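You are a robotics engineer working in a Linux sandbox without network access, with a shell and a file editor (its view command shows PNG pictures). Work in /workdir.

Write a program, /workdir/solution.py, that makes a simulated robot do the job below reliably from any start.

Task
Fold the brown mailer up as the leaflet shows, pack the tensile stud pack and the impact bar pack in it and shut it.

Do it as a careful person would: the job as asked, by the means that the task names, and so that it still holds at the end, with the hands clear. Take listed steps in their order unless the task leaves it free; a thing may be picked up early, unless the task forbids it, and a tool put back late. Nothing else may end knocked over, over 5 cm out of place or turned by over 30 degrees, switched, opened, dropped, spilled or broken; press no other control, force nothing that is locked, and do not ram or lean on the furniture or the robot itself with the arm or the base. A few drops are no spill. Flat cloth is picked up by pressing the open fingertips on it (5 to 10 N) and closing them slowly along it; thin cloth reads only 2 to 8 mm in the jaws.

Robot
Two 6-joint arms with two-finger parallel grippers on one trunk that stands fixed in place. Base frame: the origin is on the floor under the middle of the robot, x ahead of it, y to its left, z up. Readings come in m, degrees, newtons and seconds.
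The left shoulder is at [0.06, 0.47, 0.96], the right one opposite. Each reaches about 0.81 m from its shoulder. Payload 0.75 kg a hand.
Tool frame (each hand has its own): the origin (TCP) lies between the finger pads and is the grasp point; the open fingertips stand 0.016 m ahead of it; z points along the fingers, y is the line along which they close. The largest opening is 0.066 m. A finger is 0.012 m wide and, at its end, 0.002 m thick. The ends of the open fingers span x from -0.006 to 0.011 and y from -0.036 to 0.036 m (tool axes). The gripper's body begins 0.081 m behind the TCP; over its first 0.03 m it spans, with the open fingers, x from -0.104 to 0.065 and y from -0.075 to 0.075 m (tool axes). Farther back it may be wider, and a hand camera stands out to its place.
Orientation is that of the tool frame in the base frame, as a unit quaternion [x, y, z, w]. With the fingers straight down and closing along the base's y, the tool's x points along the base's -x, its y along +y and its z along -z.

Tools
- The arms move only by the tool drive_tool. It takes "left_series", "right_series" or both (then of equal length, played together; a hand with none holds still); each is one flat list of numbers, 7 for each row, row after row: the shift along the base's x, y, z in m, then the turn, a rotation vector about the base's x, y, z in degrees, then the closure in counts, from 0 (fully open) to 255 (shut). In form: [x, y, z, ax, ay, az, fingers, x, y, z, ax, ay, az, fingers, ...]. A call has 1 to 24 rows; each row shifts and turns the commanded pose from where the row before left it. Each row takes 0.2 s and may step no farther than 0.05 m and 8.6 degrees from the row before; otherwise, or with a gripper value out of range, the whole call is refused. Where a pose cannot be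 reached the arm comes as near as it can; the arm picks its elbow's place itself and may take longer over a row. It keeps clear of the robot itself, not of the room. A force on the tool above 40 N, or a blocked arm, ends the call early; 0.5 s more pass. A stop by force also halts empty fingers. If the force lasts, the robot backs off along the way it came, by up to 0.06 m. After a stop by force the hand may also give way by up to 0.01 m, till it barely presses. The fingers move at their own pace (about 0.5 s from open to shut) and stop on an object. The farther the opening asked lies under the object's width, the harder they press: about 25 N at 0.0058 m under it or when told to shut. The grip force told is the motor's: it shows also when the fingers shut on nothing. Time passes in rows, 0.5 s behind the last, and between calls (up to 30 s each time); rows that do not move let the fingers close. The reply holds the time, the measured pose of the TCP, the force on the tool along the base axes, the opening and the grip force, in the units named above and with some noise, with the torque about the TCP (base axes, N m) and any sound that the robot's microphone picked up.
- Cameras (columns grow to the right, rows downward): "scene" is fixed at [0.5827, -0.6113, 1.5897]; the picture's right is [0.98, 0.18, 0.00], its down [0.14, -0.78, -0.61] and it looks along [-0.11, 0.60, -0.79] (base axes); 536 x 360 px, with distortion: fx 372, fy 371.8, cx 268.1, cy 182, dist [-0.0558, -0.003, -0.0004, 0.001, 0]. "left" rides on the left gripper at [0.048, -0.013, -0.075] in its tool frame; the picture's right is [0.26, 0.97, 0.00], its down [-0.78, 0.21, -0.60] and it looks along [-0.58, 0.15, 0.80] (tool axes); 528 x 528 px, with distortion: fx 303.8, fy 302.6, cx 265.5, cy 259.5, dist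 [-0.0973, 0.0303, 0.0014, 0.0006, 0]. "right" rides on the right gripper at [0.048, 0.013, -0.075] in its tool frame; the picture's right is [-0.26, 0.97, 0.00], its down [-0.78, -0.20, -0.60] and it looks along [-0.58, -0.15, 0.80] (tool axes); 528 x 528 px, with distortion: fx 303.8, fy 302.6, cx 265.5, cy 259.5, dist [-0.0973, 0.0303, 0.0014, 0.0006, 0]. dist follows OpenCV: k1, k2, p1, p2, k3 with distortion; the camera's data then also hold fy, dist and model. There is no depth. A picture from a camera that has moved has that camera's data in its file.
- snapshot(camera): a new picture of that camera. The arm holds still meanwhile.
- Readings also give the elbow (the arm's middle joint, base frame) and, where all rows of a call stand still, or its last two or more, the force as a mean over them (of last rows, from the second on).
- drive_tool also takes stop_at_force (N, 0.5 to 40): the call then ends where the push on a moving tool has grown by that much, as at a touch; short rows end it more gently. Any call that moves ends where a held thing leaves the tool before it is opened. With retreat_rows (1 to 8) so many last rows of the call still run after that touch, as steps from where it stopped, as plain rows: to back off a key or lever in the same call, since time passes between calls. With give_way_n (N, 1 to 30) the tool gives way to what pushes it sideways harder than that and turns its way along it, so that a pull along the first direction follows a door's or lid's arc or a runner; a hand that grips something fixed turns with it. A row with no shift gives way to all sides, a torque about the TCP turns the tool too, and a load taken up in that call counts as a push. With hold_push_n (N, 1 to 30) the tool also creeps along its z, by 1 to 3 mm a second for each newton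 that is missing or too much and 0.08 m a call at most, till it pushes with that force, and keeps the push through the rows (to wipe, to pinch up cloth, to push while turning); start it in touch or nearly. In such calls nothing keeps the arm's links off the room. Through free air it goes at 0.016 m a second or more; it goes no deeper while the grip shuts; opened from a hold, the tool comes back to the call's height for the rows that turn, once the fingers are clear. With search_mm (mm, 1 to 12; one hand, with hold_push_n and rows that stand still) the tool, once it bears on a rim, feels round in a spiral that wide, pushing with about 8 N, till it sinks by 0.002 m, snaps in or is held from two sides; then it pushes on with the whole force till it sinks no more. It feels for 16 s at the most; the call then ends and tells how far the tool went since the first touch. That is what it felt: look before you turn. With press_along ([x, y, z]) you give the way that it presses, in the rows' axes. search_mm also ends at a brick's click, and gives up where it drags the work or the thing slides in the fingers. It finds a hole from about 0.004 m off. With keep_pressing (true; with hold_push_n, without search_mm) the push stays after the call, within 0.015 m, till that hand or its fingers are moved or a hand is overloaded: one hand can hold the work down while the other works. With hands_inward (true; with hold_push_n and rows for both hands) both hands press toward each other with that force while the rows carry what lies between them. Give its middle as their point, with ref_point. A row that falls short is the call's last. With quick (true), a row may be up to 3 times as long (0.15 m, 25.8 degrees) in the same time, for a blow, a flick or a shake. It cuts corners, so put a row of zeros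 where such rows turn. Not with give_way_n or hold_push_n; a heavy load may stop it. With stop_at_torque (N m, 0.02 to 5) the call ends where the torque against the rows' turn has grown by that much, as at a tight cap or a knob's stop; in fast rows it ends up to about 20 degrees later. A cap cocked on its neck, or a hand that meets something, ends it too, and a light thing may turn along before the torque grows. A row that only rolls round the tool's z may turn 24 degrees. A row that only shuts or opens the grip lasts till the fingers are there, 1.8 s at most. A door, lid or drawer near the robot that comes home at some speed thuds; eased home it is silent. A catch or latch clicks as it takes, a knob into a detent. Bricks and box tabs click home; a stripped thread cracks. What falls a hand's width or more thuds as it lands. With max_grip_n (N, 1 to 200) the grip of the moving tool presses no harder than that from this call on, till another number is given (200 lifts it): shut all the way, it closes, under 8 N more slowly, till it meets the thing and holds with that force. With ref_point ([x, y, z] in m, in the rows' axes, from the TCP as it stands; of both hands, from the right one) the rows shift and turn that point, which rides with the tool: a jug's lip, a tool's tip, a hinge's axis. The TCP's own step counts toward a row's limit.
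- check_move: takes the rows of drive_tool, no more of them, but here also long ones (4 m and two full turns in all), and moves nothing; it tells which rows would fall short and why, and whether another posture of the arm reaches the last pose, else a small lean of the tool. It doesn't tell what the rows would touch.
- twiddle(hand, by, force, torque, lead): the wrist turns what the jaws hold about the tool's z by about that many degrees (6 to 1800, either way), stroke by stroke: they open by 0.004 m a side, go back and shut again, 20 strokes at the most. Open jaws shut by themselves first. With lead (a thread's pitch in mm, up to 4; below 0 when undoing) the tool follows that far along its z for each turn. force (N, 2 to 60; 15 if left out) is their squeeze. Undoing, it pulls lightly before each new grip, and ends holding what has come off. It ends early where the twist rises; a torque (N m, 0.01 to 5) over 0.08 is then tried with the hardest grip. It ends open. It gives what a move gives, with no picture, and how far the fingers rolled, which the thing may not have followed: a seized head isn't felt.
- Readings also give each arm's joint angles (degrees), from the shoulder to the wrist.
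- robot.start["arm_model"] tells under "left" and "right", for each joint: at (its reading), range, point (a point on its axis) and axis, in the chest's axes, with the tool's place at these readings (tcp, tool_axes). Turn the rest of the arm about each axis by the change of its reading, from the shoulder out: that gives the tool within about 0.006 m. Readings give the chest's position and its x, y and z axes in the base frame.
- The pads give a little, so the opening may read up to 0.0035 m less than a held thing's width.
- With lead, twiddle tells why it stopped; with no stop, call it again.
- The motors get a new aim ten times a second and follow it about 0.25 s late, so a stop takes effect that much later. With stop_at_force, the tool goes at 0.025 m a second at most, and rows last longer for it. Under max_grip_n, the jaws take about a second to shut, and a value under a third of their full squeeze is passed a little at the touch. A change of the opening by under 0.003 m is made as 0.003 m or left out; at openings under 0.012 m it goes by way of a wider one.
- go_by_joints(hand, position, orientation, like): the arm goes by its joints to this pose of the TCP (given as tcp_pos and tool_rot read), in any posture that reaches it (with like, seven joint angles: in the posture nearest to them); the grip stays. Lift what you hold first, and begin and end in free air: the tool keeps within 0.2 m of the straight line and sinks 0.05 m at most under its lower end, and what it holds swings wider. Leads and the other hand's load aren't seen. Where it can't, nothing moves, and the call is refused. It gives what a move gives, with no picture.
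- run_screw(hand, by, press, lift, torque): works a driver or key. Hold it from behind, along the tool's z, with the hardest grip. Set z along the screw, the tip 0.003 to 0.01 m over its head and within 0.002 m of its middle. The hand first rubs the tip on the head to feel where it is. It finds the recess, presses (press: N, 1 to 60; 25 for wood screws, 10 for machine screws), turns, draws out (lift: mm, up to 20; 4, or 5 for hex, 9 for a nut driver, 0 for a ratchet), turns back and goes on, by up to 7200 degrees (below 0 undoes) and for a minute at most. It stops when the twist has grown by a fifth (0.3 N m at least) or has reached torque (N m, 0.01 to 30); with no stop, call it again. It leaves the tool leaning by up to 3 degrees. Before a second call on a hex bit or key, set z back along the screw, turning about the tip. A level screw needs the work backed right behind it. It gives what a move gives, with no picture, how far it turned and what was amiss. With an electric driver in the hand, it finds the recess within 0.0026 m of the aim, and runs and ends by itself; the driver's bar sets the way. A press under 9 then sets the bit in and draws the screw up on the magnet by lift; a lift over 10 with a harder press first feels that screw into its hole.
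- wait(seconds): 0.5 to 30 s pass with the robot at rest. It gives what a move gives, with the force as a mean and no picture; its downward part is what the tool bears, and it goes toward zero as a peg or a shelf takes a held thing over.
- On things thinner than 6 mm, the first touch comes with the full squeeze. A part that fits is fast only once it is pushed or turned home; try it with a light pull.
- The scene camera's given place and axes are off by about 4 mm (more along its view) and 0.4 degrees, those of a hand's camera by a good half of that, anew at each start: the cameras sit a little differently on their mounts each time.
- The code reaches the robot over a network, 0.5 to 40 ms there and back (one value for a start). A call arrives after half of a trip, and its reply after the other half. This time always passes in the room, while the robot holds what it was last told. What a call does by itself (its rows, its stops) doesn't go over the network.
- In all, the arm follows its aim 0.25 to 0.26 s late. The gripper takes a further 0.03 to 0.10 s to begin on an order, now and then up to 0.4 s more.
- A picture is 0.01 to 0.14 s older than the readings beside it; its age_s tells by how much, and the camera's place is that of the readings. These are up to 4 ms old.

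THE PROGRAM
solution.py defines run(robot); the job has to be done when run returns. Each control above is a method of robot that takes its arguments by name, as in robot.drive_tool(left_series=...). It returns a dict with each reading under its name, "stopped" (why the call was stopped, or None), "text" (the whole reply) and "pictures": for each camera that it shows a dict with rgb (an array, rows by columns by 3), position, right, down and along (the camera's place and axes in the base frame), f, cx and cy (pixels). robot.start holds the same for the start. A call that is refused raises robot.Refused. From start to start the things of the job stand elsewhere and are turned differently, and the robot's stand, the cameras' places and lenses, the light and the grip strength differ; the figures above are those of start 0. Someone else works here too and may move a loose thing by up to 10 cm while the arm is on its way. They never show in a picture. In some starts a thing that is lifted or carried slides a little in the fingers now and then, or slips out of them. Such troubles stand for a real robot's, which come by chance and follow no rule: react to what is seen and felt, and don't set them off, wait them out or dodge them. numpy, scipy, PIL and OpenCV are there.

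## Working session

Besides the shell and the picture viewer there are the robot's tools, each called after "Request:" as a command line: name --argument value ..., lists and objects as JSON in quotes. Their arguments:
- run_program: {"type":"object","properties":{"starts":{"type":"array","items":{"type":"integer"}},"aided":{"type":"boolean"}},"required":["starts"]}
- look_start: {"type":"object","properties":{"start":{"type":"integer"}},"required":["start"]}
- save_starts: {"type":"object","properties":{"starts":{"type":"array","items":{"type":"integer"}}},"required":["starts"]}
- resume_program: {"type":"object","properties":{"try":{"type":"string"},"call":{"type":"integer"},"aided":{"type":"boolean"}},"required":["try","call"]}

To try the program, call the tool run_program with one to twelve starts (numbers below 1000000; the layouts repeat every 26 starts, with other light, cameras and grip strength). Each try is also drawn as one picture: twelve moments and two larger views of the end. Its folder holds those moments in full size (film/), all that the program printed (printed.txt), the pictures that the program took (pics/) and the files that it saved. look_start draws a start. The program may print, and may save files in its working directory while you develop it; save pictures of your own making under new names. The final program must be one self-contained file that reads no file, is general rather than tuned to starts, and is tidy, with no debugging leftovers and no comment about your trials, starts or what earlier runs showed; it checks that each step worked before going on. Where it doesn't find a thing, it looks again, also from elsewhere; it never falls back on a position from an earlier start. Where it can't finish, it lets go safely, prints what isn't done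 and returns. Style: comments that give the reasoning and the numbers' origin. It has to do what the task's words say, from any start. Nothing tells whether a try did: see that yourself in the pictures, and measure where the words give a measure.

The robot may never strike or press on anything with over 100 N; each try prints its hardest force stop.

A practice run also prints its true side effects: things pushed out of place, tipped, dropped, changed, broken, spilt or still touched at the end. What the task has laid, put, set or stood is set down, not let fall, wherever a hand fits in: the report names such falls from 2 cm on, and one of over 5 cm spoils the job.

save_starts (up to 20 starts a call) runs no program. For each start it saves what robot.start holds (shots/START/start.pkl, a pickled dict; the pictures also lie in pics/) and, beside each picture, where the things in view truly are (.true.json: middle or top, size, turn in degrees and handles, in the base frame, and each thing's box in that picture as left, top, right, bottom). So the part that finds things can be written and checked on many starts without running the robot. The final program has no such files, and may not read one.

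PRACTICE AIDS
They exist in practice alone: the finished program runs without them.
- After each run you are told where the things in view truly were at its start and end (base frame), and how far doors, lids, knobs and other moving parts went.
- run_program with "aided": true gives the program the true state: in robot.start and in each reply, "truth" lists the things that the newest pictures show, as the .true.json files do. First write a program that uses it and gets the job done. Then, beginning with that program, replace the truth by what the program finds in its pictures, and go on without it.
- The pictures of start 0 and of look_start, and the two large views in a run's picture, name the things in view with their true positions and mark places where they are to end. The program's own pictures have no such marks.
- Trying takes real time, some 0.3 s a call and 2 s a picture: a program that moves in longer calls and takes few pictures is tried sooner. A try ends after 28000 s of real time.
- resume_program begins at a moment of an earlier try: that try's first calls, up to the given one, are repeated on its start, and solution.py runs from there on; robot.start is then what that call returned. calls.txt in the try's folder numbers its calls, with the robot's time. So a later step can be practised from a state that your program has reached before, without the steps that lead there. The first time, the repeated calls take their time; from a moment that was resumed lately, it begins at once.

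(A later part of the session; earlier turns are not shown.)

```bash
cd /workdir; cat dev/job.py dev/look.py dev/stage.py; cat dev/e50.py dev/e56.py
```

```text
def rest_height(b,p):
    """the height of the middle of a pack that lies flat at p"""
    inside=lambda T,*half:(abs(ap(inv(T),p)[:2])<half).all()
    return b.B0[2,3]+(15.1 if inside(b.board,75,100) else 9.9 if inside(b.B0,92,60) else 7.1 if inside(b.mat,200,200) else 5.1)
def pack_view(b,P):
    a=b.R; T,q,c=view_poses(b,'right',P.T[:3,3],(200,250,300),90); eyes=(T@a.HE)[:,:3,3]; D=eyes-P.T[:3,3]; cams=c+np.linalg.norm(D,axis=1)/40+(np.linalg.norm(D[:,:2],axis=1)/D[:,2])**2*3+abs(q-a.qd).max(1)/50
    travel(b,'right',T[cams.argmin()],66); b.take(b.r.wait(seconds=.5)); return b.snap('right')
def see_pack(b,P,known=True):
    for k in range(not known,3):
        L=P.label()
        if k:
            X=near(b.board,150,4,87,6) if k==1 else grid((230,800,5),(-420,300,5),(0,180,8)); L.T[2,3]=b.B0[2,3]+12; search(L,b.snap('scene'),X,3,24); P.T=L.T
        cam=pack_view(b,P); L=P.label(); search(L,cam,near(L.T,36,3,36,4),2.5,32); L.T[2,3]=rest_height(b,L.T[:3,3]); search(L,cam,near(L.T,12,1.5,6,2),2.5,32); share=refine(L,[cam],(5,5,.5,.3,.3,4),(5,3,2,2))
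        if b.truth:
            t=b.truth[P.name]; T=pose(rot(EZ*t['yaw']),np.array(t['centre'])*1000); dump((cam,P.name,T),f'pack_{b.n}.pkl'); log('  see',P.name[:3],k,'%.2f'%share,T[:3,3].round(),t['yaw'],t['tilt'],'err',(L.T-T)[:3,3].round(1),round(wrap(yaw_of(L.T)-t['yaw'],180),1),'in box',ap(inv(b.B()),T[:3,3]).round(),round(wrap(t['yaw']-yaw_of(b.B()),180)))
            if USE_TRUTH and ((share<.5 and k==2) or (share>.5 and np.linalg.norm((L.T-T)[:3,3])>6)): log('RESCUE pack'); P.T=T; return
        if share>.5: P.T=pose(rot(EZ*yaw_of(L.T)),L.T[:3,3]); return
    raise Stop()
def nudge(b,W):
    R=Hand(b,'right'); R.arrive(W[:2]); R.say('above'); R.follow(W[2:4],v=20); R.say('on'); R.follow(W[4:-2],v=30); R.say('nudged'); R.follow(W[-2:],v=60)
def in_hand(b,P):
    """looks whether the pack is where it should be before or between the fingers, and corrects its pose"""
    cam=b.snap('right'); L=P.label(); share=refine(L,[cam],(4,4,1.5,3,3,3),(25,16,10,6,3,2)); D=L.T-P.T; log('  held %.2f'%share,L.count,round(b.R.w),D[:3,3].round(1),rv(L.T[:3,:3]@P.T[:3,:3].T).round(1),*[('true',(np.array(b.truth[P.name]['centre'])*1000-L.T[:3,3]).round(1),b.truth[P.name]['tilt'])]*bool(b.truth)); dump((cam,P.name,P.T),f'held_{b.n}.pkl')
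    if share>.3: P.T=L.T
    return share>.3
def carry(b,P,W):
    R=Hand(b,'right'); R.arrive(W[:2]); T0=P.T; seen=in_hand(b,P); d=(P.T-T0)[:3,3]*[1,1,0]; P.T=pose(p=d)@T0; need(seen and np.linalg.norm(d)<10); X=pose(p=d)
    R.go(X@W[2].T,v=80); b.settle('right'); pinch(b,'right',10); R.say('grip'); need(abs(R.a.w-P.size[1])<5); y=b.R.T[:3,1]*[1,1,0]; P.T=pose(p=y*(y@(b.R.T-P.T)[:3,3]))@P.T; rel=inv(b.R.T)@P.T
    def check(): P.T=b.R.T@rel; need(abs(R.a.w-P.size[1])<5); in_hand(b,P); return inv(b.R.T)@P.T
    R.go(X@W[3].T,v=60); rel=check(); R.go(*[w.T for w in W[4:10]],v=120); b.settle('right'); R.say('over'); rel=check()
    R.go(W[10].T,v=100); R.go(W[11].T,v=20,hold=1,free=False); R.say('down'); T=b.R.T@rel; P.T=pose(rot(EZ*yaw_of(T)),T[:3,3]); release(b,'right',P.size[1]+7); R.go(W[12].T,v=40)
def push_back(b):
    R=Hand(b,'right'); b.grip('right',255,3); U=ANY[ANY[:,2,2]<-.8]
    S=[At(R.aim,[R.R],pt=R.a.pt)]+[At(p,U,n=EY,cost=(U[:,0,1]*3)**2) for p in((0,-26,36),(0,-31,9),(0,15,9),(0,5,40),(0,0,90))]
    W=R.plan(S,'push',turn=25); R.follow(W[1:3],free=True); R.follow(W[3:4],v=25); R.follow(W[4:],free=True)
def in_box(b,P): p=ap(inv(b.B0),P.cloud); return (abs(p[:,:2])<(93,63)).all() and p[:,2].max()<42
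def fetch(b,P,G,o):
    """packs the pack if the mailer is ready for it; before that, only brings it to where it can be taken then"""
    R=Hand(b,'right'); travel(b,'left',PARK['left'])
    for k in range(6):
        see_pack(b,P,P.seen); P.seen=True; P.packed=len(b.latched)==2 and in_box(b,P)
        if P.packed: return
        if not o.packed and (k==0 or kind=='nudge' or Q is o): see_pack(b,o,o.seen); o.seen=True
        kind,Q,W,T,c,low=choose_move(b,P,G,[o]); log('move',kind,Q.name,round(c),low,T[:3,3].round(),round(yaw_of(T))); need(c<200)
        if kind=='in' and len(b.latched)<2: P.handy=True; return
        if kind=='nudge': nudge(b,W); P.T=T; continue
        carry(b,Q,W); Q.moves+=1
        if kind=='in' and P is b.packs[0]: P.packed=True; push_back(b); P.T=b.B0@pose(p=[0,35,10])
        else: R.go(R.T(R.aim+EZ*70))
def wings(b):
    L,R=Hand(b,'left'),Hand(b,'right'); L.names=R.names=('wingL','wingR','lid','back','tuck')
    def let_go(s,sx): release(b,s.h); p=s.aim-s.R[:,2]*30; s.go(s.T(p),s.T(p+(sx*35,0,10)),s.T(p+(sx*45,0,70)),v=60)
    WL=L.plan(wing_way(b,'L',b.ang['lid']),'wing',avoid=(),same=True); WR=R.plan(wing_way(b,'R',-2),'wing',avoid=(),same=True)
    L.arrive(WL[:2]); glance(b,'right'); L.follow(WL[2:3],80,free=True); b.settle('left'); pinch(b,'left'); L.say('pinched'); L.follow(WL[3:6],v=40); b.ang['lid']=-2; L.say('up',True)
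    R.arrive(WR[:3]); pinch(b,'right'); R.say('pinched')
    b.go(left=[w.T for w in WL[6:16]],right=[w.T for w in WR[6:16]],v=40,w=25,free=False); b.ang.update(lid=46,wingL=90,wingR=90); L.dwell(10); let_go(L,-1); L.say('L free',True)
    W=L.plan(lid_way(b,-10,75,(47,54,61,68)),'lid'); L.arrive(W[:2]); L.follow(W[2:3],v=25,hold=2); let_go(R,1); R.say('R free',True)
    L.follow(W[3:],v=40,hold=2); L.dwell(25); L.say('held',True); b.ang['lid']=52; L.follow(W[-2:0:-1],loaded=False,v=50); L.leave(); look(b,lid=(-10,75),tuck=(-14,14),wingL=(0,96,4),wingR=(0,96,4))
def tuck(b):
    L,R=Hand(b,'left'),Hand(b,'right'); L.names=R.names=('wingL','wingR','lid','back','tuck'); t0=b.ang['tuck']; T=[]
    if t0<35: T=R.plan(tuck_way(b,'R'),'tuck',avoid=(),same=True); b.ang['tuck']=50
    C=R.plan(corner_way(b,1),'corner',avoid=(),same=True); b.ang['tuck']=t0
    S=L.plan(backstop_way(b),'stop',avoid=volume(b,'right',T+C),same=True); L.arrive(S[:2]); glance(b,'right'); L.follow(S[2:],v=20,hold=1); L.say('stop'); b.holder=('left',0)
    if T:
        R.arrive(T[:3]); pinch(b,'right'); R.say('pinched'); R.follow(T[4:10],w=30); R.say('bent',True)
        R.dwell(10); R.follow(T[10:12]); release(b,'right'); b.ang['tuck']=50; R.follow(T[13:],v=60,free=True); R.look(lid=(36,70),tuck=(0,80)); b.mark('creased')
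    C=R.plan(corner_way(b,1),'corner',same=True); R.arrive(C[:2])
    R.trace(C[2:],v=30,tag='corner',snap=(3,6,9)); R.dwell(15); R.say('dwelt',True)
    b.ang.update(lid=73,tuck=100); R.leave(); L.leave(); look(b,lid=(40,94),tuck=(20,116,3))
def press_home(b):
    L=Hand(b,'left'); L.names=('wingL','wingR','lid','back','tuck','front')
    W=L.plan(lid_way(b,0,95,(b.ang['lid'],82,91),4),'lid'); L.arrive(W[:2]); L.follow(W[2:],v=25,hold=2)
    L.to(L.p,f=-EZ*8,hold=3); L.dwell(25); b.ang.update(lid=91,tuck=89); b.pressed=True; L.leave(); look(b,lid=(60,96,1))
STAGES=['loosen','back','front','sides','close']
def position(b,stage):
    for _ in range(4):
        W=choose_pose(b,STAGES[STAGES.index(stage):])
        if not W: break
        log('position',stage,[(*map(round,T[:2,3]),round(yaw_of(T))) for T in W]); (move_box if b.ang['back']>60 else shift)(b,W[0])
def withdraw(b):
    b.holder=None
    for h in HANDS:
        s=Hand(b,h); s.a.qd=s.a.q.copy(); s.a.f=O; b.drive({h:[s.a.send()]})
        if s.a.pinching: release(b,h,min(66,s.a.w+12))
        try: s.leave()
        except (Stop,RuntimeError): log('withdraw',*where())
    look(b,**{n:(b.ang[n]-40,b.ang[n]+40,3) for n in b.busy})
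def step(b,name,stage,busy,done,op,tries=4,needed=True):
    tried=False
    for k in range(tries):
        if done(): break
        tried=True; b.mark(name); log('=====',name,k)
        try: b.busy=(); stage and position(b,stage); b.busy=busy; op()
        except (Stop,RuntimeError): log('FAILED',*where()); withdraw(b)
    tried and log('DONE' if done() else 'GAVE UP',name,{k:round(v) for k,v in (b.true or b.ang).items() if k in busy or k in('front','back','lid')}); need(done() or not needed)
def job(b,last=''):
    A=lambda n:b.ang[n]; eared=lambda:max(A(e+k) for e in('fear','bear') for k in'LR')>40; T,I=b.packs
    steps=[('loosen','loosen',('front',),lambda:A('front')>7,lambda:loosen_front(b)),('back','back',('back','lid'),lambda:A('back')>70 or eared(),lambda:raise_back(b)),('front','front',('front',),lambda:A('front')>72 or eared(),lambda:raise_front(b))]
    steps+=[('ears'+k,'sides',('fear'+k,'bear'+k),lambda k=k:min(A('fear'+k),A('bear'+k))>=75,lambda k=k:fold_ears(b,k)) for k in'RL']+[('side'+k,'sides',Side(k).names,lambda k=k:k in b.latched,lambda k=k:roll_side(b,k)) for k in'RL']
    get={T:lambda:fetch(b,T,pose(p=[0,-5,10]),I),I:lambda:fetch(b,I,pose(rot(EZ*90),[30,-19,10]),T)}
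    steps=[('ready '+P.name[:3],None,(),lambda P=P:P.handy or A('back')>30,get[P],2,False) for P in sorted(b.packs,key=lambda P:np.linalg.norm(P.T[:3,3]-SH['right']))]+steps
    steps+=[(P.name[:3],'close',(),lambda P=P:P.packed,get[P]) for P in b.packs]
    steps+=[('wings','close',('lid','wingL','wingR'),lambda:A('lid')>42 and min(A('wingL'),A('wingR'))>60,lambda:(look(b),wings(b))),('tuck','close',('lid','tuck'),lambda:A('tuck')>80,lambda:tuck(b)),('press','close',('lid',),lambda:b.pressed and A('lid')+A('back')>172,lambda:press_home(b))]
    for s in steps:
        step(b,*s)
        if s[0]==last: break
    b.mark('end')
def begin(robot):
    b=Bot(robot); survey(b); b.packs=[Pack(n,b.board) for n in KINDS]
    for P in b.packs: see_pack(b,P,False); P.seen=True
    look(b); return b
VIEWS=all_orientations(66,11,30); USE_TRUTH=False; RECORD=True
def view_poses(b,h,target,far,floor=80,avoid=None):
    """tool poses from which the camera sees the target in the part of its picture that the fingers leave free, with joint angles and cost"""
    a=b.A[h]; T=np.concatenate([At(target,VIEWS,pt=ap(a.HE,unit((0,-.3,1))*d)).T for d in far]); T=T[T[:,2,3]>b.B0[2,3]+floor]
    m,q,k=margins(b,h,T,66,card(b.B0,b.ang),avoid=avoid,keep=np.zeros(len(T))); m['body']=np.minimum(m['body'],m['finger'])-20; return T[k],q,penalty(m)
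def view_cost(b,cam,focus):
    """how uncertain this view leaves the mailer's pose and the hinges in focus"""
    m=sights(Mailer(b.B0,b.ang),cam)
    if m is None: return 99.
    J=m['J'][:,[0,1,5]+[6+HINGES.index(n) for n in focus]]; var=np.diag(np.linalg.inv((J.T*np.where(m['rim'],1,.2)/9)@J+np.eye(J.shape[1])/25)); return np.log1p(var/np.r_[.3,.3,.05,[.5]*len(focus)])@np.r_[1,1,1,[3]*len(focus)]
def home(b,h,focus=()):
    """the hand waits on its own side, jaws open, looking at the mailer"""
    a=b.A[h]; T,q,c=view_poses(b,h,ap(b.B0,(0,25,35)),(300,370),110); c=c+np.linalg.norm(T[:,:3,3]-PARK[h][:3,3],axis=1)/40+(abs(q-a.qd)*[1,1,1,1,1,.7]).max(1)/50; eyes=(T@a.HE)[:,:3,3]; picks=[]; left=c.copy()
    for _ in range(12):
        i=left.argmin(); picks.append((c[i]+view_cost(b,b.eye(h,T[i]),focus),i)); left[np.linalg.norm(eyes-eyes[i],axis=1)<50]+=3; left[i]=np.inf
    travel(b,h,T[min(picks)[1]],66)
def track(M,cams,ranges={},loose={},slack=10):
    """fits the mailer to the pictures; the hinges in ranges may be anywhere within theirs"""
    M.hidden=list(ranges); refine(M,cams,flat(slack,slack/3),(9,6,4,3),loose); M.hidden=[]
    for n in HINGES:
        if n in ranges: scan(M,cams,n,*ranges[n])
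    return refine(M,cams,flat(3,1),(4,3,2,2),{**loose,**dict.fromkeys(ranges,5.)})
def glance(b,h):
    """makes sure that the mailer still lies where it was seen"""
    cams=[b.snap(h),b.snap('scene')]; M=Mailer(b.B0.copy(),dict(b.ang)); share=refine(M,cams,flat(4,1.5),(5,3,2),dict.fromkeys(HINGES,1.)); D=inv(b.B0)@M.T
    log(b.n,'glance %.2f'%share,M.count,M.seen,D[:2,3].round(1),round(yaw_of(D),1)); need(M.seen<40 or (share>.3 and np.linalg.norm(D[:2,3])<5 and abs(yaw_of(D))<2.5))
def look(b,hands=HANDS,move=True,slack=10,focus=(),loose={},**ranges):
    if move:
        for h in hands: home(b,h,[*ranges,*focus])
    b.take(b.r.wait(seconds=.5)); cams=[b.snap(c) for c in(*hands,'scene')]; M=Mailer(b.B0.copy(),dict(b.ang))
    loose={**{n:2. for n in HINGES if not(n[-1] in b.latched and n[:4]!='wing')},**loose}
    if RECORD: dump((cams,b.B0,b.ang,ranges,loose,slack,b.truth and b.B(),b.true),f'look_{b.n}.pkl')
    if slack>10: search(M,cams[-1],near(M.T,slack,6,slack*.6,3),6)
    share=track(M,cams,ranges,loose)
    if share<.35:
        log('lost',round(share,2)); M=Mailer(b.B0.copy(),dict(b.ang)); search(M,cams[-1],near(M.T,130,8,48,4),7); share=track(M,cams,ranges,loose)
    if b.truth: D=inv(b.B())@M.T; log(b.n,'look %.2f'%share,M.count,'err',D[:2,3].round(1),round(yaw_of(D),1),{n:(round(b.true[n]),round(M.ang[n]-b.true[n])) for n in HINGES if n in ranges or abs(M.ang[n]-b.true[n])>2})
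    else: log(b.n,'look %.2f'%share,M.count,M.T[:2,3].round(1),round(yaw_of(M.T),1),{n:round(M.ang[n]) for n in HINGES if n in ranges or abs(M.ang[n]-b.ang[n])>2})
    if b.truth and USE_TRUTH:
        bad=[n for n in HINGES if abs(M.ang[n]-b.true[n])>7 and not(n[-1] in b.latched and n[:4]!='wing')]; far=np.linalg.norm(D[:2,3])>4 or abs(yaw_of(D))>2
        if bad or far: log('RESCUE',bad,far)
        b.ang={**M.ang,**{n:b.true[n] for n in bad}}; b.B0=b.B() if far else M.T
    else: b.B0,b.ang=M.T,M.ang
def find_blank(cam,z):
    M=flat_blank(pose(rot(-45*EZ),(330,100,z))); score=search(M,cam,grid((190,480,11),(-60,330,11),(-130,50,4)),9); return M.T if score>.4 and refine(M,[cam],flat(20),(5,3,2,2))>.4 else None
def find_surroundings(b,cam):
    z=b.B0[2,3]; mat=Shape(V(400,400),(-.5,1,-.5),.12,pose(p=(0,0,z-1.4))); search(mat,cam,near(b.B0,200,10,0,1)*[1,1,0]+[0,0,-45],9,80); search(mat,cam,near(mat.T,20,5,15,3),7,80); refine(mat,[cam],flat(20),(4,3,2))
    board=Shape(V(150,200),(1,-.5,-.5),.16,pose(p=(0,0,z+6.6))); X=grid((350,830,9),(-420,170,9),(0,180,6)); score=search(board,cam,X[ap(inv(mat.T),X*[1,1,0])[:,0]>220],8,60); refine(board,[cam],flat(20),(4,3,2))
    surroundings(b,mat.T,board.T@pose(p=EZ*4)); log('mat',mat.T[:2,3].round(),round(yaw_of(mat.T)),'board %.2f'%score,board.T[:2,3].round(),round(yaw_of(board.T)))
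def calibration_views(b,h,n=9):
    """views that differ as much as they can in the joints' angles, in a handy order"""
    T,q,c=view_poses(b,h,ap(b.B0,(-30 if h=='left' else 30,30,0)),(200,260,320),65); c=c+(over(abs(q[:,3]),0,100)+over(q[:,2],0,138)+over(q[:,1],-12,99))/3; D=(T@b.A[h].HE)[:,:3,3]-b.B0[:3,3]; c=c+over(D[:,2]/np.linalg.norm(D,axis=1),.45,1)*50+over(T[:,0,3],190,999)/5; ok=c<c.min()+3; T,q=T[ok],q[ok]; u=q/[25,20,25,40,30,80]; gap=np.linalg.norm(u-u.mean(0),axis=1); picks=[]
    while len(picks)<n and gap.max()>0:
        i=gap.argmax(); m=sights(flat_blank(b.B0),b.eye(h,T[i])); d=np.linalg.norm(u-u[i],axis=1)
        if m and len(m['u'])>130: picks.append(i); gap=np.minimum(gap,d)
        else: gap[d<.4]=0
    at=b.A[h].qd
    while picks: i=min(picks,key=lambda i:abs(q[i]-at).max()); picks.remove(i); at=q[i]; yield T[i]
def survey(b):
    b.B0=place(330,100,-45); b.sync('left'); b.sync('right'); b.go(**PARK)
    for attempt in range(3):
        cam=b.snap('scene'); B=find_blank(cam,b.B0[2,3]); need(B is not None); b.B0=B; find_surroundings(b,cam); views=[]
        for h in HANDS:
            for T in calibration_views(b,h):
                try: travel(b,h,T,66,60)
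                except Stop: continue
                b.take(b.r.wait(seconds=.5)); M=sight_blank(b.snap(h),B)
                if M: views.append(M)
            travel(b,h,PARK[h],66,60)
        cam=b.snap('scene'); M=flat_blank(B); share=refine(M,[cam],flat(3,1),(3,2)); log('views',len(views),'unmoved %.2f'%share,(M.T-B)[:2,3])
        if share>.4 and np.linalg.norm((M.T-B)[:2,3])<3 and all(sum(v.cam.name==h for v in views)>5 for h in HANDS): break
    else: raise Stop()
    known=False; fit,X,e=calibrate(b.A,views,b.B(),(.1,.1,.1,.05)) if known else calibrate(b.A,views,B)
    if e.max()>6: fit,X,e=calibrate(b.A,[v for v,x in zip(views,e) if x<6],X,*[(.1,.1,.1,.05)]*bool(known))
    log('cal',np.sort(e)[[len(e)//2,-2,-1]].round(1),X[:3,3].round(1),round(yaw_of(X),1),b.truth and (X-b.B())[:3,3].round(1))
    if RECORD: dump((views,b.A,B,b.truth and b.B()),'cal.pkl')
    for h,a in b.A.items(): a.off,a.HE,stand=fit[h]; a.ch=a.told.moved(stand); log('  ',h,a.off.round(1),(ap(stand,SH[h])-SH[h]).round(1),rv(stand[:3,:3]).round(1))
    b.B0=X; refine(M,[cam],(10,10,10,.4,.4,1),(3,2,2)); b.scene=X@inv(M.T)@b.scene; cam.T=b.scene@cam.T0; find_surroundings(b,cam)
def over(v,lo,hi): return np.maximum(np.maximum(lo-v,v-hi),0)
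STAGE=dict(via=lambda x,y,a:(over(x,260,395)/10)**2+(over(y,10,200)/10)**2,
    loosen=lambda x,y,a:0*x,
    back=lambda x,y,a:(over(x,240,385)/10)**2+(over(y,10,235)/10)**2+(over(a,-66,-8)/3)**2,
    front=lambda x,y,a:(over(x,335,390)/8)**2+(over(y,10,210)/12)**2+(over(a,-66,-46)/3)**2+(over(x+y+3*a,0,344)/15)**2,
    sides=lambda x,y,a:(over(x,345,385)/10)**2+(over(y,25,120)/10)**2+(over(a,-94,-85)/2)**2,
    close=lambda x,y,a:(over(x,365,385)/12)**2+(over(y,35,62)/10)**2+(over(a,-88,-80)/3)**2)
def pose_row(T): return V(*T[:2,3],yaw_of(T))[None]
def footprint(ang):
    T=panel_poses(I4,ang); P=np.vstack([ap(T[n],panel_points(PANELS[n]['poly'],18.,999.)) for n in NAMES]); return P[P[:,2]<25]*[1,1,0]
def laid(X,P):
    c,s=np.cos(np.radians(X[:,2:])),np.sin(np.radians(X[:,2:])); return np.stack([X[:,:1]+c*P[:,0]-s*P[:,1],X[:,1:2]+s*P[:,0]+c*P[:,1],0*c*P[:,0]+750],-1)
def board_gap(b,X,P): Q=laid(X,P); return np.min([gap_box(Q,T,h+EZ*20,0).min(1) for T,h in lying(b)],0)
def plate_gap(X,wall):
    P=np.vstack([card(I4,{wall:t},[wall[0]+'earL']) for t in range(30,150,6)]); P=P[P[:,2]>27]; return laid(X,P[cv2.convexHull(P[:,:2].astype(np.float32),returnPoints=False)[:,0]])[...,0].min(1)-180
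def pose_cost(b,X,stage):
    """how badly the mailer lies at X (rows of x, y, yaw) for a stage"""
    on_mat=lambda *P:ap(inv(b.mat),laid(X,V(*P)))[...,:2]; c=STAGE[stage](*X.T)
    c=c+(over(on_mat((98,-61),(-98,-61))[...,1].min(1),-265,999)/15)**2+(over(on_mat((60,0),(-60,0))[...,1].min(1),-215,999)/10)**2+(over(abs(on_mat((0,0))[:,0]).max(1),0,160)/25)**2
    rim=lambda *P:(abs(abs(on_mat(*P)).max(2)-193)<11).sum(1)*1.5
    if stage=='loosen':
        P=[(x,-120) for x in(75,40,-40,-75)]; Q=laid(X,V(*P)); c=(np.minimum((over(on_mat(*P)[...,1],-999,-221)/3)**2,7)+(over(Q[...,0]-.3*np.maximum(Q[...,1],0),205,999)/5)**2).min(1)+pose_cost(b,X,'back')
    elif stage=='back': c=c+(over(on_mat((-112,225))[:,0,1],-999,118)/5)**2+(over(plate_gap(X,'back'),-8,999)/10)**2
    else: c=c+(over(on_mat((-137,140),(137,140))[...,1].max(1),-999,215 if stage=='front' else 170)/10)**2
    if stage=='front': c=c+(over(plate_gap(X,'front'),8,999)/2)**2+(over(board_gap(b,X,V((80,-135))),25,999)/8)**2
    if stage=='sides': c=c+rim((222,0),(-222,0))+(over(board_gap(b,X,V((235,0))),30,999)/10)**2
    return c
LOW,STEP,SIZE=V(235,5,-98),V(10,10,4),(18,24,23)
def choose_pose(b,stages):
    """where the mailer should lie for the first of these stages (and the later ones, if that costs little), and the way there"""
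    X0=V(*b.B0[:2,3],yaw_of(b.B0)); P=footprint(b.ang); X=LOW+STEP*np.indices(SIZE).reshape(3,-1).T; gap0=board_gap(b,X0[None],P)[0]
    gap=np.concatenate([board_gap(b,x,P) for x in np.array_split(X,20)]); least=min(gap0-1.5,10)
    cost=lambda X:pose_cost(b,X,stages[0])+sum(np.minimum(pose_cost(b,X,s),3)*.6 for s in stages[1:])
    far=lambda A,B:np.linalg.norm((A-B)*[1,1,2.5],axis=-1); c=cost(X)+(over(gap,20,999)/8)**2+100*(gap<5)+2+far(X,X0)/150; stay=cost(X0[None])[0]+(over(gap0,12,999)/8)**2*(b.ang['back']>60)
    def clear(A,B):
        Q=A+(B-A)*np.linspace(.1,1,10)[:,None,None]; return ndimage.map_coordinates(gap.reshape(SIZE),np.moveaxis((Q-LOW)/STEP,-1,0),order=1,mode='nearest').min(0)>=least
    M=X[clear(X0,X)&(pose_cost(b,X,'via')<2)]
    for i in np.argsort(c)[:300]:
        if c[i]>=stay: break
        if clear(X0,X[i][None])[0]: return [place(*X[i])]
        via=M[clear(M,X[i])]
        if len(via): return [place(*via[(far(via,X0)+far(via,X[i])).argmin()]),place(*X[i])]
    return []
def main(robot):
    b=begin(robot); job(b)
def main(robot):
    b=Bot.restore(robot,'092_start38',403); job(b,'sideL')
```

```bash
cd /workdir; cat dev/see.py dev/packs.py; cat lg.sh sum.sh
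```

```text
def border(poly,step,hole=False):
    """points along a polygon's sides, and their outward normals"""
    poly=np.asarray(poly,float); sg=np.sign(cv2.contourArea(poly.astype(np.float32),True))*(-1 if hole else 1); out=[]
    for a,b in zip(poly,np.roll(poly,-1,0)):
        t=unit(b-a); k=max(1,round(np.linalg.norm(b-a)/step)); out+=[(*(a+(b-a)*(i+.5)/k),0,sg*t[1],-sg*t[0],0) for i in range(k)]
    return np.array(out)
def blank_outline():
    E=[np.c_[e,np.full(len(e),i)] for i,p in enumerate(PANELS.values()) for e in[border(p['poly'],5)]]+[np.c_[e,np.zeros(len(e))] for p in SLOTS for e in[border(p,5,True)]]; E=np.vstack(E)
    E=E[~((abs(E[:,0])>221)&(abs(abs(E[:,1])-32.5)<15))]; return E[:,:3],E[:,3:6],E[:,6].astype(int)
OUTLINE=blank_outline(); SHEET=np.full((700,700),-1,np.int32)
for i_,p_ in [*enumerate(p['poly'] for p in PANELS.values()),*((-1,p) for p in SLOTS)]: cv2.fillPoly(SHEET,[np.round(p_+350).astype(np.int32)],i_)
def lineage(n): return [] if n=='base' else [n]+lineage(PANELS[n]['parent'])
MOVES=np.array([[h in lineage(n) for h in HINGES] for n in NAMES])
def first_hit(T,eye,D):
    """the nearest panel along each ray, and the multiple of D at which it is met"""
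    o=np.einsum('pji,pj->pi',T[:,:3,:3],eye-T[:,:3,3]); d=D@T[:,:3,:3]; t=-o[:,2:]/np.where(abs(d[...,2])<1e-9,1e-9,d[...,2]); uv=np.clip(o[:,None,:2]+t[...,None]*d[...,:2]+350.5,0,699).astype(int)
    t=np.where((t>0)&(SHEET[uv[...,1],uv[...,0]]==np.arange(len(T))[:,None]),t,np.inf); return t.argmin(0),t.min(0)
def finger_mask(cam,mount,w):
    """the pixels that the hand's own fingers leave free"""
    m=np.ones((528,528),np.uint8); E=np.array([(x,y,z) for z,xs,t in((17,(-1,10.5),3),(-12,(-13,16),14),(-48,(-28,24),28),(-75,(-28,24),28)) for x in xs for y in(-1,t)])
    P=(E[:,None,None]+(E-E[:,None])[:,:,None]*np.linspace(0,1,9)[:,None]).reshape(-1,3)+EY*w/2
    for sy in(1,-1):
        Q=ap(inv(mount),P*(1,sy,1)); Q=Q[Q[:,2]>.5*np.hypot(Q[:,0],Q[:,1])]; cv2.fillConvexPoly(m,cv2.convexHull(cam.px(ap(cam.T,Q)).astype(np.int32)),0)
    return cv2.erode(m,np.ones((15,15),np.uint8))
def hue_of(C,tint): return C@tint/(C.mean(-1)+8)
class Outline:
    def likeness(s,inside,outside): return (hue_of(inside,s.tint)-hue_of(outside,s.tint))/s.contrast
class Shape(Outline):
    """a flat rectangle that stands out by its tint, a mix of red, green and blue that is higher inside than outside"""
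    hinges=()
    def __init__(s,size,tint,contrast,T=np.eye(4),lift=0.):
        E=border(np.array([(-1,-1),(1,-1),(1,1),(-1,1)])*size[:2]/2,max(2.5,size[1]/20)); s.P=E[:,:3]+EZ*lift; s.N=E[:,3:]; s.T=T; s.tint=np.array(tint,np.float32); s.contrast=contrast; s.ang={}
    def edges(s,cam,only=None): return ap(s.T,s.P),s.N@s.T[:3,:3].T,np.ones(len(s.P),bool),np.zeros((len(s.P),0,3))
class Label(Shape):
    """a pack's white label on its coloured top"""
    def likeness(s,inside,outside): return np.minimum(np.log((inside.min(-1)+8)/(outside.min(-1)+8))/.5,-hue_of(outside,s.tint)/.3)
class Mailer(Outline):
    hinges=HINGES; tint=np.array([1,-.5,-.5],np.float32); contrast=.16; hidden=()
    def __init__(s,T,ang): s.T=T; s.ang=ang
    def edges(s,cam,only=None):
        """the visible panel edges: points, outward directions square to the line of sight, whether they are on the silhouette, and their motion per degree of each hinge"""
        T=np.array(list(panel_poses(s.T,s.ang).values())); P,N,k=OUTLINE; eye=cam.T[:3,3]
        i=MOVES[k,HINGES.index(only)] if only else ~MOVES[:,[HINGES.index(n) for n in s.hidden]].any(1)[k]; P,N,k=P[i],N[i],k[i]
        R=T[k,:3,:3]; P=np.einsum('nij,nj->ni',R,P)+T[k,:3,3]; N=np.einsum('nij,nj->ni',R,N); up=R[:,:,2]; D=P-eye; far=np.linalg.norm(D,axis=1); out=np.cross(np.cross(N,up),D); out/=np.linalg.norm(out,axis=1)[:,None]+1e-9
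        out*=np.sign((out*N).sum(1))[:,None]; gap=np.maximum(3,2.5*far/cam.K[0,0])[:,None]; (a,ta),(c,tc)=first_hit(T,eye,D-out*gap),first_hit(T,eye,D+out*gap); rim=np.isinf(tc)
        alike=abs((T[c,:3,2]*up).sum(1))>.94; ok=(a==k)&np.isfinite(ta)&(rim|(((tc-1)*far>-6)&~(alike&((tc-1)*far<12))))
        P=P+up*np.sign((out*up).sum(1))[:,None]*THICK/2; axis=np.einsum('hij,hj->hi',T[1:,:3,:3],[PANELS[h]['axis'] for h in HINGES]); at=np.array([ap(t,PANELS[h]['at']) for t,h in zip(T[1:],HINGES)])
        return P[ok],out[ok],rim[ok],np.cross(axis,P[ok,None]-at)*np.radians(MOVES[k[ok]][...,None]*1.)
def smooth(cam):
    if not hasattr(cam,'soft'): cam.soft=cv2.GaussianBlur(cam.rgb.astype(np.float32),(0,0),.7)
    return cam.soft
def in_view(cam,P):
    u=cam.px(P); ok=(u>4).all(-1)&(u<np.array(cam.size)-5).all(-1)&((P-cam.T[:3,3])@cam.T[:3,2]>20)&(P[...,0]>165)
    if cam.free is not None: v=np.clip(u,0,527).astype(int); ok&=cam.free[v[...,1],v[...,0]]>0
    return ok
def sights(shape,cam,only=None):
    """the edges that the camera sees: where, which way is outward in the picture, and pixels outward for each mm of motion"""
    P,N,rim,J=shape.edges(cam,only); ok=in_view(cam,P)
    if len(cam.arms):
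        D=P-cam.T[:3,3]; far=np.linalg.norm(D,axis=1)[:,None]; C=cam.arms[:,:3]-cam.T[:3,3]; t=D@C.T/far; ok&=~((t>0)&(t<far)&((C*C).sum(1)-t*t<cam.arms[:,3]**2)).any(1)
    P,N,rim,J=P[ok],N[ok],rim[ok],J[ok]
    if not len(P): return None
    u=cam.px(P); G=np.stack([cam.px(P+e)-u for e in np.eye(3)],1); along=np.cross(N,shape.T[:3,2] if not shape.hinges else P-cam.T[:3,3]); t=np.einsum('ni,nij->nj',along,G); n=t[:,::-1]*(1,-1)/(np.linalg.norm(t,axis=1)[:,None]+1e-9)
    n*=np.sign(np.einsum('ni,nij,nj->n',N,G,n))[:,None]; g=np.einsum('nij,nj->ni',G,n)
    return dict(u=u,n=n,rim=rim,J=np.c_[g,np.radians(np.cross(P-shape.T[:3,3],g)),np.einsum('nhi,ni->nh',J,g)])
def profiles(shape,cam,span,only=None):
    """looks across each edge, span pixels either way: how much like an edge each place is (0 to 1), and how steep"""
    m=sights(shape,cam,only)
    if m is None: return None
    rim=m['rim'][:,None]; o=np.arange(-span-2.5,span+2.51,.5); C=samp(smooth(cam),m['u'][:,None]+o[:,None]*m['n'][:,None]); L=C.mean(2)+8; tint=C@shape.tint; hue=tint/L
    like=np.where(rim,(hue[:,:-10]-hue[:,10:])/shape.contrast,abs(np.log(L[:,1:-9]/L[:,9:-1]))/.2*(np.minimum(hue[:,:-10],hue[:,10:])>.08))
    steep=np.where(rim,tint[:,4:-6]-tint[:,6:-4],abs(L[:,4:-6]-L[:,6:-4]))/np.maximum(L[:,:-10],L[:,10:])
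    return dict(m,o=o[5:-5],like=np.clip(like,0,1),steep=steep)
def matches(shape,cam,span):
    m=profiles(shape,cam,span)
    if m is None: return None
    g=m['steep']*(m['like']>.5); k=(g*(1-.5*(m['o']/span)**2)).argmax(1); i=np.arange(len(k)); j=np.clip(k,1,g.shape[1]-2); a,b,c=(m['steep'][i,j+d] for d in(-1,0,1))
    m['d']=m['o'][j]+.5*np.clip((a-c)/(2*(a-2*b+c)-1e-9),-1,1); m['ok']=g[i,k]>0; return m
def refine(shape,cams,sigma,spans,loose={}):
    """moves the shape (sigma: spread of x, y, z and the three turns) and its hinges (loose) onto the edges in the pictures; returns the share of edges met"""
    S=np.r_[sigma,[loose.get(h,1e-3) for h in shape.hinges]]+1e-3; x=np.zeros(len(S)); M=[]
    for span in spans:
        M=[m for m in(matches(shape,c,span) for c in cams) if m]
        if not M: shape.count=shape.seen=0; return 0.
        get=lambda k:np.concatenate([m[k] for m in M]); J,d,ok=get('J'),get('d'),get('ok'); w0=ok*np.where(get('rim'),1,.4)/max(1,span/4)**2/4
        dx=np.zeros(len(S))
        for k in range(6):
            w=w0/(1+((d-J@dx)/max(.6,span/(2+k)))**2); H=(J.T*w)@J+np.diag(S**-2); dx=np.linalg.solve(H,(J.T*w)@d-x/S**2)
        x+=dx; shape.T=pose(rot(dx[3:6])@shape.T[:3,:3],shape.T[:3,3]+dx[:3]); shape.ang.update({h:shape.ang[h]+v for h,v in zip(shape.hinges,dx[6:])})
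    e=d-J@dx; shape.met=ok&(abs(e)<1.5); shape.M=M; shape.cov=np.linalg.inv(H); shape.spread=np.sqrt(np.diag(shape.cov)); rim=get('rim'); shape.count=(shape.met&rim).sum(); shape.seen=rim.sum(); return shape.count/max(rim.sum(),20)
def support(shape,cams,only=None,span=1.):
    M=[m for m in(profiles(shape,c,span,only) for c in cams) if m]
    return sum((np.minimum(m['like'],np.clip(m['steep']/np.where(m['rim'],.035,.04)[:,None],0,1)).max(1)-.4).sum() for m in M)
def scan(shape,cams,hinge,lo,hi,step=2.,spread=25.):
    """tries a hinge through a range of angles and keeps the one that the pictures bear out best"""
    t0=shape.ang[hinge]; A=np.arange(lo,hi+.1,step); S=[]
    for t in A: shape.ang[hinge]=t; S.append(support(shape,cams,hinge)-((t-t0)/spread)**2)
    shape.ang[hinge]=A[np.argmax(S)]; return max(S)
def scores(shape,cam,T,margin,most):
    """how well the shape's silhouette, as the camera sees it now, fits the picture at each of the poses T"""
    P,N,rim,_=shape.edges(cam); i=np.where(rim)[0]; i=i[np.linspace(0,len(i)-1,min(most,len(i))).astype(int)]; Q=ap(inv(shape.T),np.stack([P[i]-N[i]*margin,P[i]+N[i]*margin])); S=[]
    for t in np.array_split(T,len(T)//1500+1):
        W=Q.reshape(-1,3)@np.swapaxes(t[:,:3,:3],1,2)+t[:,None,:3,3]; v=samp(smooth(cam),cam.px(W)).reshape(len(t),2,-1,3); ok=in_view(cam,W).reshape(len(t),2,-1).all(1)
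        S.append((np.clip(shape.likeness(v[:,0],v[:,1]),-.5,1)*ok).mean(1))
    return np.concatenate(S)
def search(shape,cam,X,margin,most=160):
    """tries the shape at each row (x, y, yaw) of X"""
    T=np.tile(shape.T,(len(X),1,1)); T[:,:3,:3]=spin(EZ,X[:,2]); T[:,:2,3]=X[:,:2]; S=scores(shape,cam,T,margin,most); shape.T=T[S.argmax()]; return S.max()
def grid(*R): return np.stack(np.meshgrid(*[np.arange(*r) for r in R]),-1).reshape(-1,len(R)).astype(float)
def flat(xy,yaw=3.): return (xy,xy,0,0,0,yaw)
def flat_blank(T): return Mailer(T.copy(),dict.fromkeys(HINGES,0.))
def near(T,xy,step,turn,dturn): return grid((-xy,xy+.1,step),(-xy,xy+.1,step),(-turn,turn+.1,dturn))+(*T[:2,3],yaw_of(T))
def sight_blank(cam,B):
    """the flat blank as a camera of uncertain aim sees it"""
    turns=grid((-10.5,11,1.5),(-10.5,11,1.5),(-12,13,3)); R=Rot.from_rotvec(turns@cam.T[:3,:3].T,degrees=True).as_matrix(); eye=cam.T[:3,3]
    T=np.tile(B,(len(R),1,1)); T[:,:3,:3]=R@B[:3,:3]; T[:,:3,3]=eye+R@(B[:3,3]-eye); S=scores(flat_blank(B),cam,T,8,140)
    for _ in range(4):
        i=S.argmax(); M=flat_blank(T[i]); M.cam=cam; S[(abs(turns-turns[i])<(3.1,3.1,6.1)).all(1)]=-1
        if refine(M,[cam],(20,20,20,4,4,4),(18,12,9,6,4,3,2,2))>.7 and M.count>60: return M
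SIGMA=np.r_[1,1,1,3,3,3,2.5,2.5,2.5,.25,.25,.25,4,4,3,.35,.35]
def calibrate(arms,views,B,spread=(30,30,10,3)):
    """joint offsets, camera mounts and stands of both arms, and the blank's pose, that agree best with all the views"""
    W=[np.linalg.inv(np.linalg.cholesky(M.cov[:6,:6]+np.diag([.4,.4,.4,.1,.1,.1])**2)) for M in views]; n=len(SIGMA)
    def unpack(x): return {h:(v[:6],pose(rot(v[9:12]),v[6:9])@arms[h].HE,pose(p=v[12:15])@about(SH[h],(*v[15:],0))) for h,v in zip(HANDS,(x[:n],x[n:2*n]))},pose(rot(EZ*x[-1])@B[:3,:3],B[:3,3]+x[-4:-1])
    def misfit(x):
        A,X=unpack(x); out=[]
        for M,w in zip(views,W):
            h=M.cam.name; off,mount,stand=A[h]; T=M.cam.T@inv(stand@arms[h].told.fk(M.cam.q+off)@mount)@X; out.append(w@np.r_[(T-M.T)[:3,3],rv(T[:3,:3]@M.T[:3,:3].T)])
        return np.r_[np.concatenate(out),x/np.r_[SIGMA,SIGMA,spread]]
    x=least_squares(misfit,np.zeros(2*n+4),loss='soft_l1',f_scale=2.).x; return *unpack(x),np.linalg.norm(misfit(x)[:6*len(views)].reshape(-1,6),axis=1)
KINDS={'tensile stud pack':(V(110,42,17),V(98.5,30.7),(1,-1,0)),'impact bar pack':(V(62,48,17),V(55.8,35.3),(1,0,-1))}; PADS=V(4.5,0,11)
class Pack:
    packed=handy=False; moves=0
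    def __init__(s,name,T): s.name=name; s.size=KINDS[name][0]; s.T=T; s.seen=False
    def near_end(s):
        """the pack as it is grasped off its middle, towards the robot"""
        c=copy.copy(s); d=min(s.size[0]/2-16,20); c.T=s.T@pose(p=-EX*d*np.sign(s.T[:3,0]@(s.T[:3,3]-SH['right']))); c.size=s.size+EX*2*d; return c
    def label(s,T=None): return Label(*KINDS[s.name][1:],.3,(s.T if T is None else T).copy(),8.5)
    @property
    def points(s): return np.stack(np.meshgrid(*[np.linspace(-d/2,d/2,int(d/9)+2) for d in s.size]),-1).reshape(-1,3)
    @property
    def cloud(s): return ap(s.T,s.points)
    @property
    def solid(s): return s.T,s.size/2
def yaw_of(T): return np.degrees(np.arctan2(T[1,0],T[0,0]))
def wrap(a,span=360): return (a+span/2)%span-span/2
LEANS=range(-50,51,5)
def grasp_turn(l,t,f): return rot(EX*t)@rot(EY*l)@frame(-EZ,EY*f)
def standing(b): return [b.things['leaflet']]
def lying(b): return [b.things['board']]+[P.solid for P in b.packs if P.seen and not P.packed]
def carry_way(b,pack,goal,via,high):
    """pick the pack, carry it level at the height high by way of via, and set it on goal; poses are in the base frame"""
    d=wrap(yaw_of(goal)-yaw_of(pack.T),180); C=[((l,t,f),d+k) for l in LEANS for t in(-8,-4,0,4,8) for f in(1,-1) for k in(-180,0,180) if abs(d+k)<200]; w=pack.size[1]
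    A=rot(EZ*yaw_of(pack.T)); R0=np.array([A@grasp_turn(*g) for g,_ in C]); R1=np.array([A@grasp_turn(g[0],0,g[2]) for g,_ in C]); turn=np.array([t for _,t in C])
    l,t=np.array([g[:2] for g,_ in C]).T; cost=(l/25)**2+(t/4)**2+(turn/150)**2
    def at(p,R,w,**k): return At(p,R,w,PADS,B=I4,things=standing(b),**k)
    p=pack.T[:3,3]+np.outer(abs(t)/8,EZ*1.5)-EZ*.5; q=goal[:3,3]-EZ*.5; up=lambda p,z:p*[1,1,0]+EZ*z; R2=spin(EZ,turn)@R1
    S=[at(p,R0,66,back=75),at(p,R0,66,back=30),at(p,R0,66,cost=cost),at(p+EZ*min(25,high-pack.T[2,3]),R0,w)]
    S+=[at(up(p+(via-p)*u,high),spin(EZ,turn*max(u-.2,0)/.8)@R1,w) for u in(.2,.4,.6,.8,1)]
    return S+[at(up(q,high),R2,w),at(q+EZ*8,R2,w),at(q,R2,w+7),at(q+EZ*24,R2,w+7)]
def overhang(R,n,depth):
    """how far shut fingers, their lowest corner depth under an edge, reach along -n from their tip at the height of that edge"""
    C=R@(CORNERS-TIP).T; D=R@np.array([(u,v,-1) for u in(-.42,.27) for v in(-.39,.39)]).T; low=C[:,2].min(1); rise=(low+depth)[:,None]-C[:,2]
    return np.where(rise>0,-np.minimum(n@C,n@C+(n@D)*rise/np.maximum(D[:,2],.15)),-99).max(1),low
class Nudge:
    """a push on one side of a pack near a corner; it turns the pack about a point beyond its middle"""
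    def __init__(s,pack,k,side,end,angle):
        s.pack=pack; s.angle=angle; p=pack.T[:3,3]; s.n=pack.T[:3,k]*side; u=pack.T[:3,1-k]*end; arm=pack.size[1-k]/2-11; radius=.5*np.hypot(*pack.size[:2])
        s.point=p+u*arm+s.n*pack.size[k]/2+EZ*pack.size[2]/2; s.centre=p-u*radius**2/arm; s.axis=np.cross(s.n,u)
    def X(s,share=1.): return about(s.centre,s.axis*s.angle*share)
    @property
    def result(s): return s.X()@s.pack.T
    def way(s,b):
        R=ANY[ANY[:,2,2]<-np.cos(np.radians(55))]
        def at(share,gap=0,up=0):
            X=s.X(share); n=X[:3,:3]@s.n; depth=np.interp(R[:,:,2]@n,(.4,.8),(10,5)); out,low=overhang(R,n,depth)
            return At(ap(X,s.point)+np.outer(out+gap,n)+np.outer(up-depth-low,EZ),R,B=I4,things=standing(b),cost=(1+R[:,2,2])*3,f=b.B0[:3,:3].T@(-2*EZ-1.5*n)*(gap==0))
        return [at(0,1,55),at(0,4,16),at(0,4),*[at(u) for u in(0,.25,.5,.75,1)],at(1,3,16),at(1,1,55)]
def grasp_costs(b,p,yaw,things,tilts=(0,)):
    """cost of each lean and flip of the grasp, for packs lying at these places"""
    G=np.array([grasp_turn(l,t,f) for l in LEANS for f in(1,-1) for t in tilts]); R=spin(EZ,np.asarray(yaw,float))[:,None]@G; T=np.tile(I4,(*R.shape[:2],1,1)); T[...,:3,:3]=R; T[...,:3,3]=p[:,None]-R@PADS+EZ*10
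    T=T.reshape(-1,4,4); c=np.full(len(T),999.); i=np.where(Reach(b.R.ch)(T)[3]>15)[0]
    if len(i): c[i]=penalty(margins(b,'right',T[i],66,(),(),(),None,things)[0])
    return (c.reshape(len(p),-1,len(tilts))+(np.array(tilts)/4)**2).min(2)+np.repeat((np.array(LEANS)/35)**2,2)
def free_places(b,pack,p,yaw,solids):
    """which of these places have room for the pack, wholly on the board or wholly off it, and its height there"""
    C=pack.points; C=C[C[:,2]>5]; C=C@np.swapaxes(spin(EZ,np.asarray(yaw,float)),1,2)+p[:,None]; tall=lambda T,h:gap_box(C,T,h+EZ*99,0).min(1)
    on=(abs(ap(inv(b.board),p)[:,:2])<V(75,100)-20).all(1); ok=on|(tall(b.board,V(75,100,0))>8); m=ap(inv(b.mat),p)
    return ok&(m[:,1]>-215)&(m[:,1]<100)&(m[:,0]<560)&np.all([tall(*s)>0 for s in solids],0),np.where(on,756.5,np.where((abs(m[:,:2])<200).all(1),748.5,746.5))
def box_solids(b): return [] if b.ang['back']<60 else [(b.B0,V(100,63,60)),(b.B0@pose(rot(EX*(b.ang['back']+b.ang['lid'])),[0,62,59])@pose(p=[0,86,0]),V(137,86,2))]
def lane(pack):
    """the room that the hand needs where it has to lean far to reach a pack"""
    d=(SH['right']-pack.T[:3,3])*[1,1,0]; far=np.interp(beyond_reach(pack.T),(-50,-20),(0,1)); return pose(frame(EZ,d),pack.T[:3,3]+unit(d)*70*far),V(45,80,0)*far
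def as_built(b):
    """the scene as it will be when the packs go in"""
    if len(b.latched)==2: return b
    c=copy.copy(b); c.B0=place(378,51,-85); c.ang={**dict.fromkeys(HINGES,90.),'lid':-20.,'tuck':0.,'wingL':0.,'wingR':0.}; return c
def regrasp_place(b,pack,goal,other):
    """places that the pack can be carried to now, and from which it can later be carried on to its goal"""
    later=as_built(b); p=np.array([(x,y,752.) for x in range(380,641,20) for y in range(-380,-59,20)]); p=p[np.linalg.norm((p-SH['right'])[:,:2],axis=1)<640]; yaw=np.tile(np.arange(0,180,20.),len(p)); p=np.repeat(p,9,0)
    keep=[(b.B0,V(125,85,0))] if later is b else [(b.B0,V(245,145,0)),(later.B0,V(255,95,0))]; keep.append((later.B0@pose(p=EY*130),V(150,110,0)))
    ok,z=free_places(b,pack,p,yaw,keep+[s for o in other for s in((o.T,o.size/2+V(8,22,0)),lane(o))]); p[:,2]=z; p,yaw=p[ok],yaw[ok]
    if not len(p): return []
    c=np.concatenate([grasp_costs(b,p[i],yaw[i],box_solids(later)) for i in np.array_split(np.arange(len(p)),len(p)//150+1)]); c0=grasp_costs(b,pack.T[None,:3,3],[yaw_of(pack.T)],box_solids(b),(-8,-4,0,4,8))[0]
    both=lambda u:np.minimum((c+u).min(1),(c+u[::-1]).min(1)); total=both(c0)+np.minimum(both(goal),40)+np.linalg.norm(p-pack.T[:3,3],axis=1)/60; out=[]
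    while len(out)<6 and total.min()<130:
        i=total.argmin(); out.append(pose(rot(EZ*yaw[i]),p[i])); total[i]=999; total+=3*(abs(yaw-yaw[i])<1)
    return out
def goal_costs(b,pack,goal,other):
    R=np.array([rot(EZ*yaw_of(goal))@grasp_turn(l,0,f) for l in LEANS for f in(1,-1)]); T=At(goal[:3,3],R,pt=PADS).T
    return penalty(margins(b,'right',T,pack.size[1]+7,np.vstack([card(b.B0,b.ang),*[o.cloud for o in other]]),(),(),None,())[0])
def beyond_reach(T):
    """by how much a pack lies too far out to be grasped; the hand reaches farthest where it can lean along the pack"""
    d=(T[:3,3]-SH['right'])*[1,1,0]; return np.linalg.norm(d)+120*(unit(d)@T[:3,1])**2-728
def best_nudge(b,pack,other):
    options=[]; best=None
    for N in(Nudge(pack,k,side,end,a) for k in(0,1) for side in(1,-1) for end in(1,-1) for a in(12,22,32,45)):
        T=N.result; ok,z=free_places(b,pack,T[None,:3,3],[yaw_of(T)],[(b.B0,V(110,70,0))]); bump=max([0]+[-gap_box(ap(N.X(u),pack.cloud),*o.solid,0).min() for o in other for u in(.5,1)])
        if beyond_reach(T)<beyond_reach(pack.T)-8: options.append((max(beyond_reach(T),-60)+N.angle/4+2*bump+100*(not ok[0] or abs(z[0]-T[2,3])>5),N))
    for c,N in sorted(options,key=lambda o:o[0]):
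        if best and c>best[0]: break
        W=plan(b,'right',N.way(b),turn=15,strict=False,avoid=(),extra=[o.cloud for o in other])
        if not best or c+b.last/3<best[0]: best=(c+b.last/3,b.last,N,W,b.low)
    return best and best[1:]
def choose_move(b,pack,goal,other):
    """the next thing to do so that the pack gets to its goal in the box"""
    later=as_built(b); goal=later.B0@goal
    def carrying(b,P,G,via,high,rest):
        W=plan(b,'right',carry_way(b,P,G,via,high),same=True,strict=False,avoid=(),extra=[o.cloud for o in rest]); return b.last,b.low,W
    def packing(P): return carrying(later,P,goal,ap(later.B0,[190,-20,0]),b.B0[2,3]+85,other)
    def aside(pack,rest,wish,then):
        P=pack.near_end() if beyond_reach(pack.T)>-5 else pack; options=[]
        for G in regrasp_place(b,P,wish-wish.min(),rest):
            c,low,W=carrying(b,P,G,G[:3,3],max(G[2,3],pack.T[2,3])+24,rest)
            if c>80: continue
            moved=copy.copy(pack); moved.T=G; options.append((then(moved),('aside',pack,W,G,c,low)))
            if options[-1][0]<45: break
        return min(options,key=lambda o:o[0],default=(999,None))
    c,low,W=packing(pack); direct=('in',pack,W,goal,c,low)
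    if c<(70 if later is b else 45) or (pack.moves>1 and c<100): return direct
    after,move=aside(pack,other,goal_costs(later,pack,goal,other),lambda P:packing(P)[0])
    if after<min(c-10,100): return move
    if c<100: return direct
    push=best_nudge(b,pack,other) if beyond_reach(pack.T)>-60 else None
    if (not push or push[0]>100) and not other[0].packed and other[0].moves<2 and np.linalg.norm((pack.T-other[0].T)[:3,3])<160:
        clear=aside(other[0],[pack],np.zeros(2*len(LEANS)),lambda P:0)[1]
        if clear: return clear
    if push and push[0]<200: return 'nudge',pack,push[2],push[1].result,push[0],push[3]
    return move or direct
# sh lg.sh [dir] : compact log
d=${1:-$(ls -d /workdir/runs/* | tail -1)}; sed 's/ raw [0-9]* [0-9]*//; s/  */ /g; s/\[ /[/g; s/\. / /g; s/\.\]/]/g; s/ w=[0-9]* [lr] tip//' $d/log.txt | cut -c1-${2:-150}
# sum.sh N : one line per step for the last N runs
for d in $(ls -d /workdir/runs/* | tail -${1:-1}); do echo "$(basename $d): $(grep -E '^=====' $d/log.txt | awk '{printf "%s ", $2}')| $(grep -E '^(DONE|GAVE)' $d/log.txt | tail -1 | tr -d "',:" | cut -c1-${2:-60})"; grep -E '^(STOP|FAILED)' $d/log.txt | sed 's/File "[^"]*", //g; s/[^ ]*solution.py", //g; s/line [0-9]*, in //g' | cut -c1-150 | sed 's/^/    /'; done
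```

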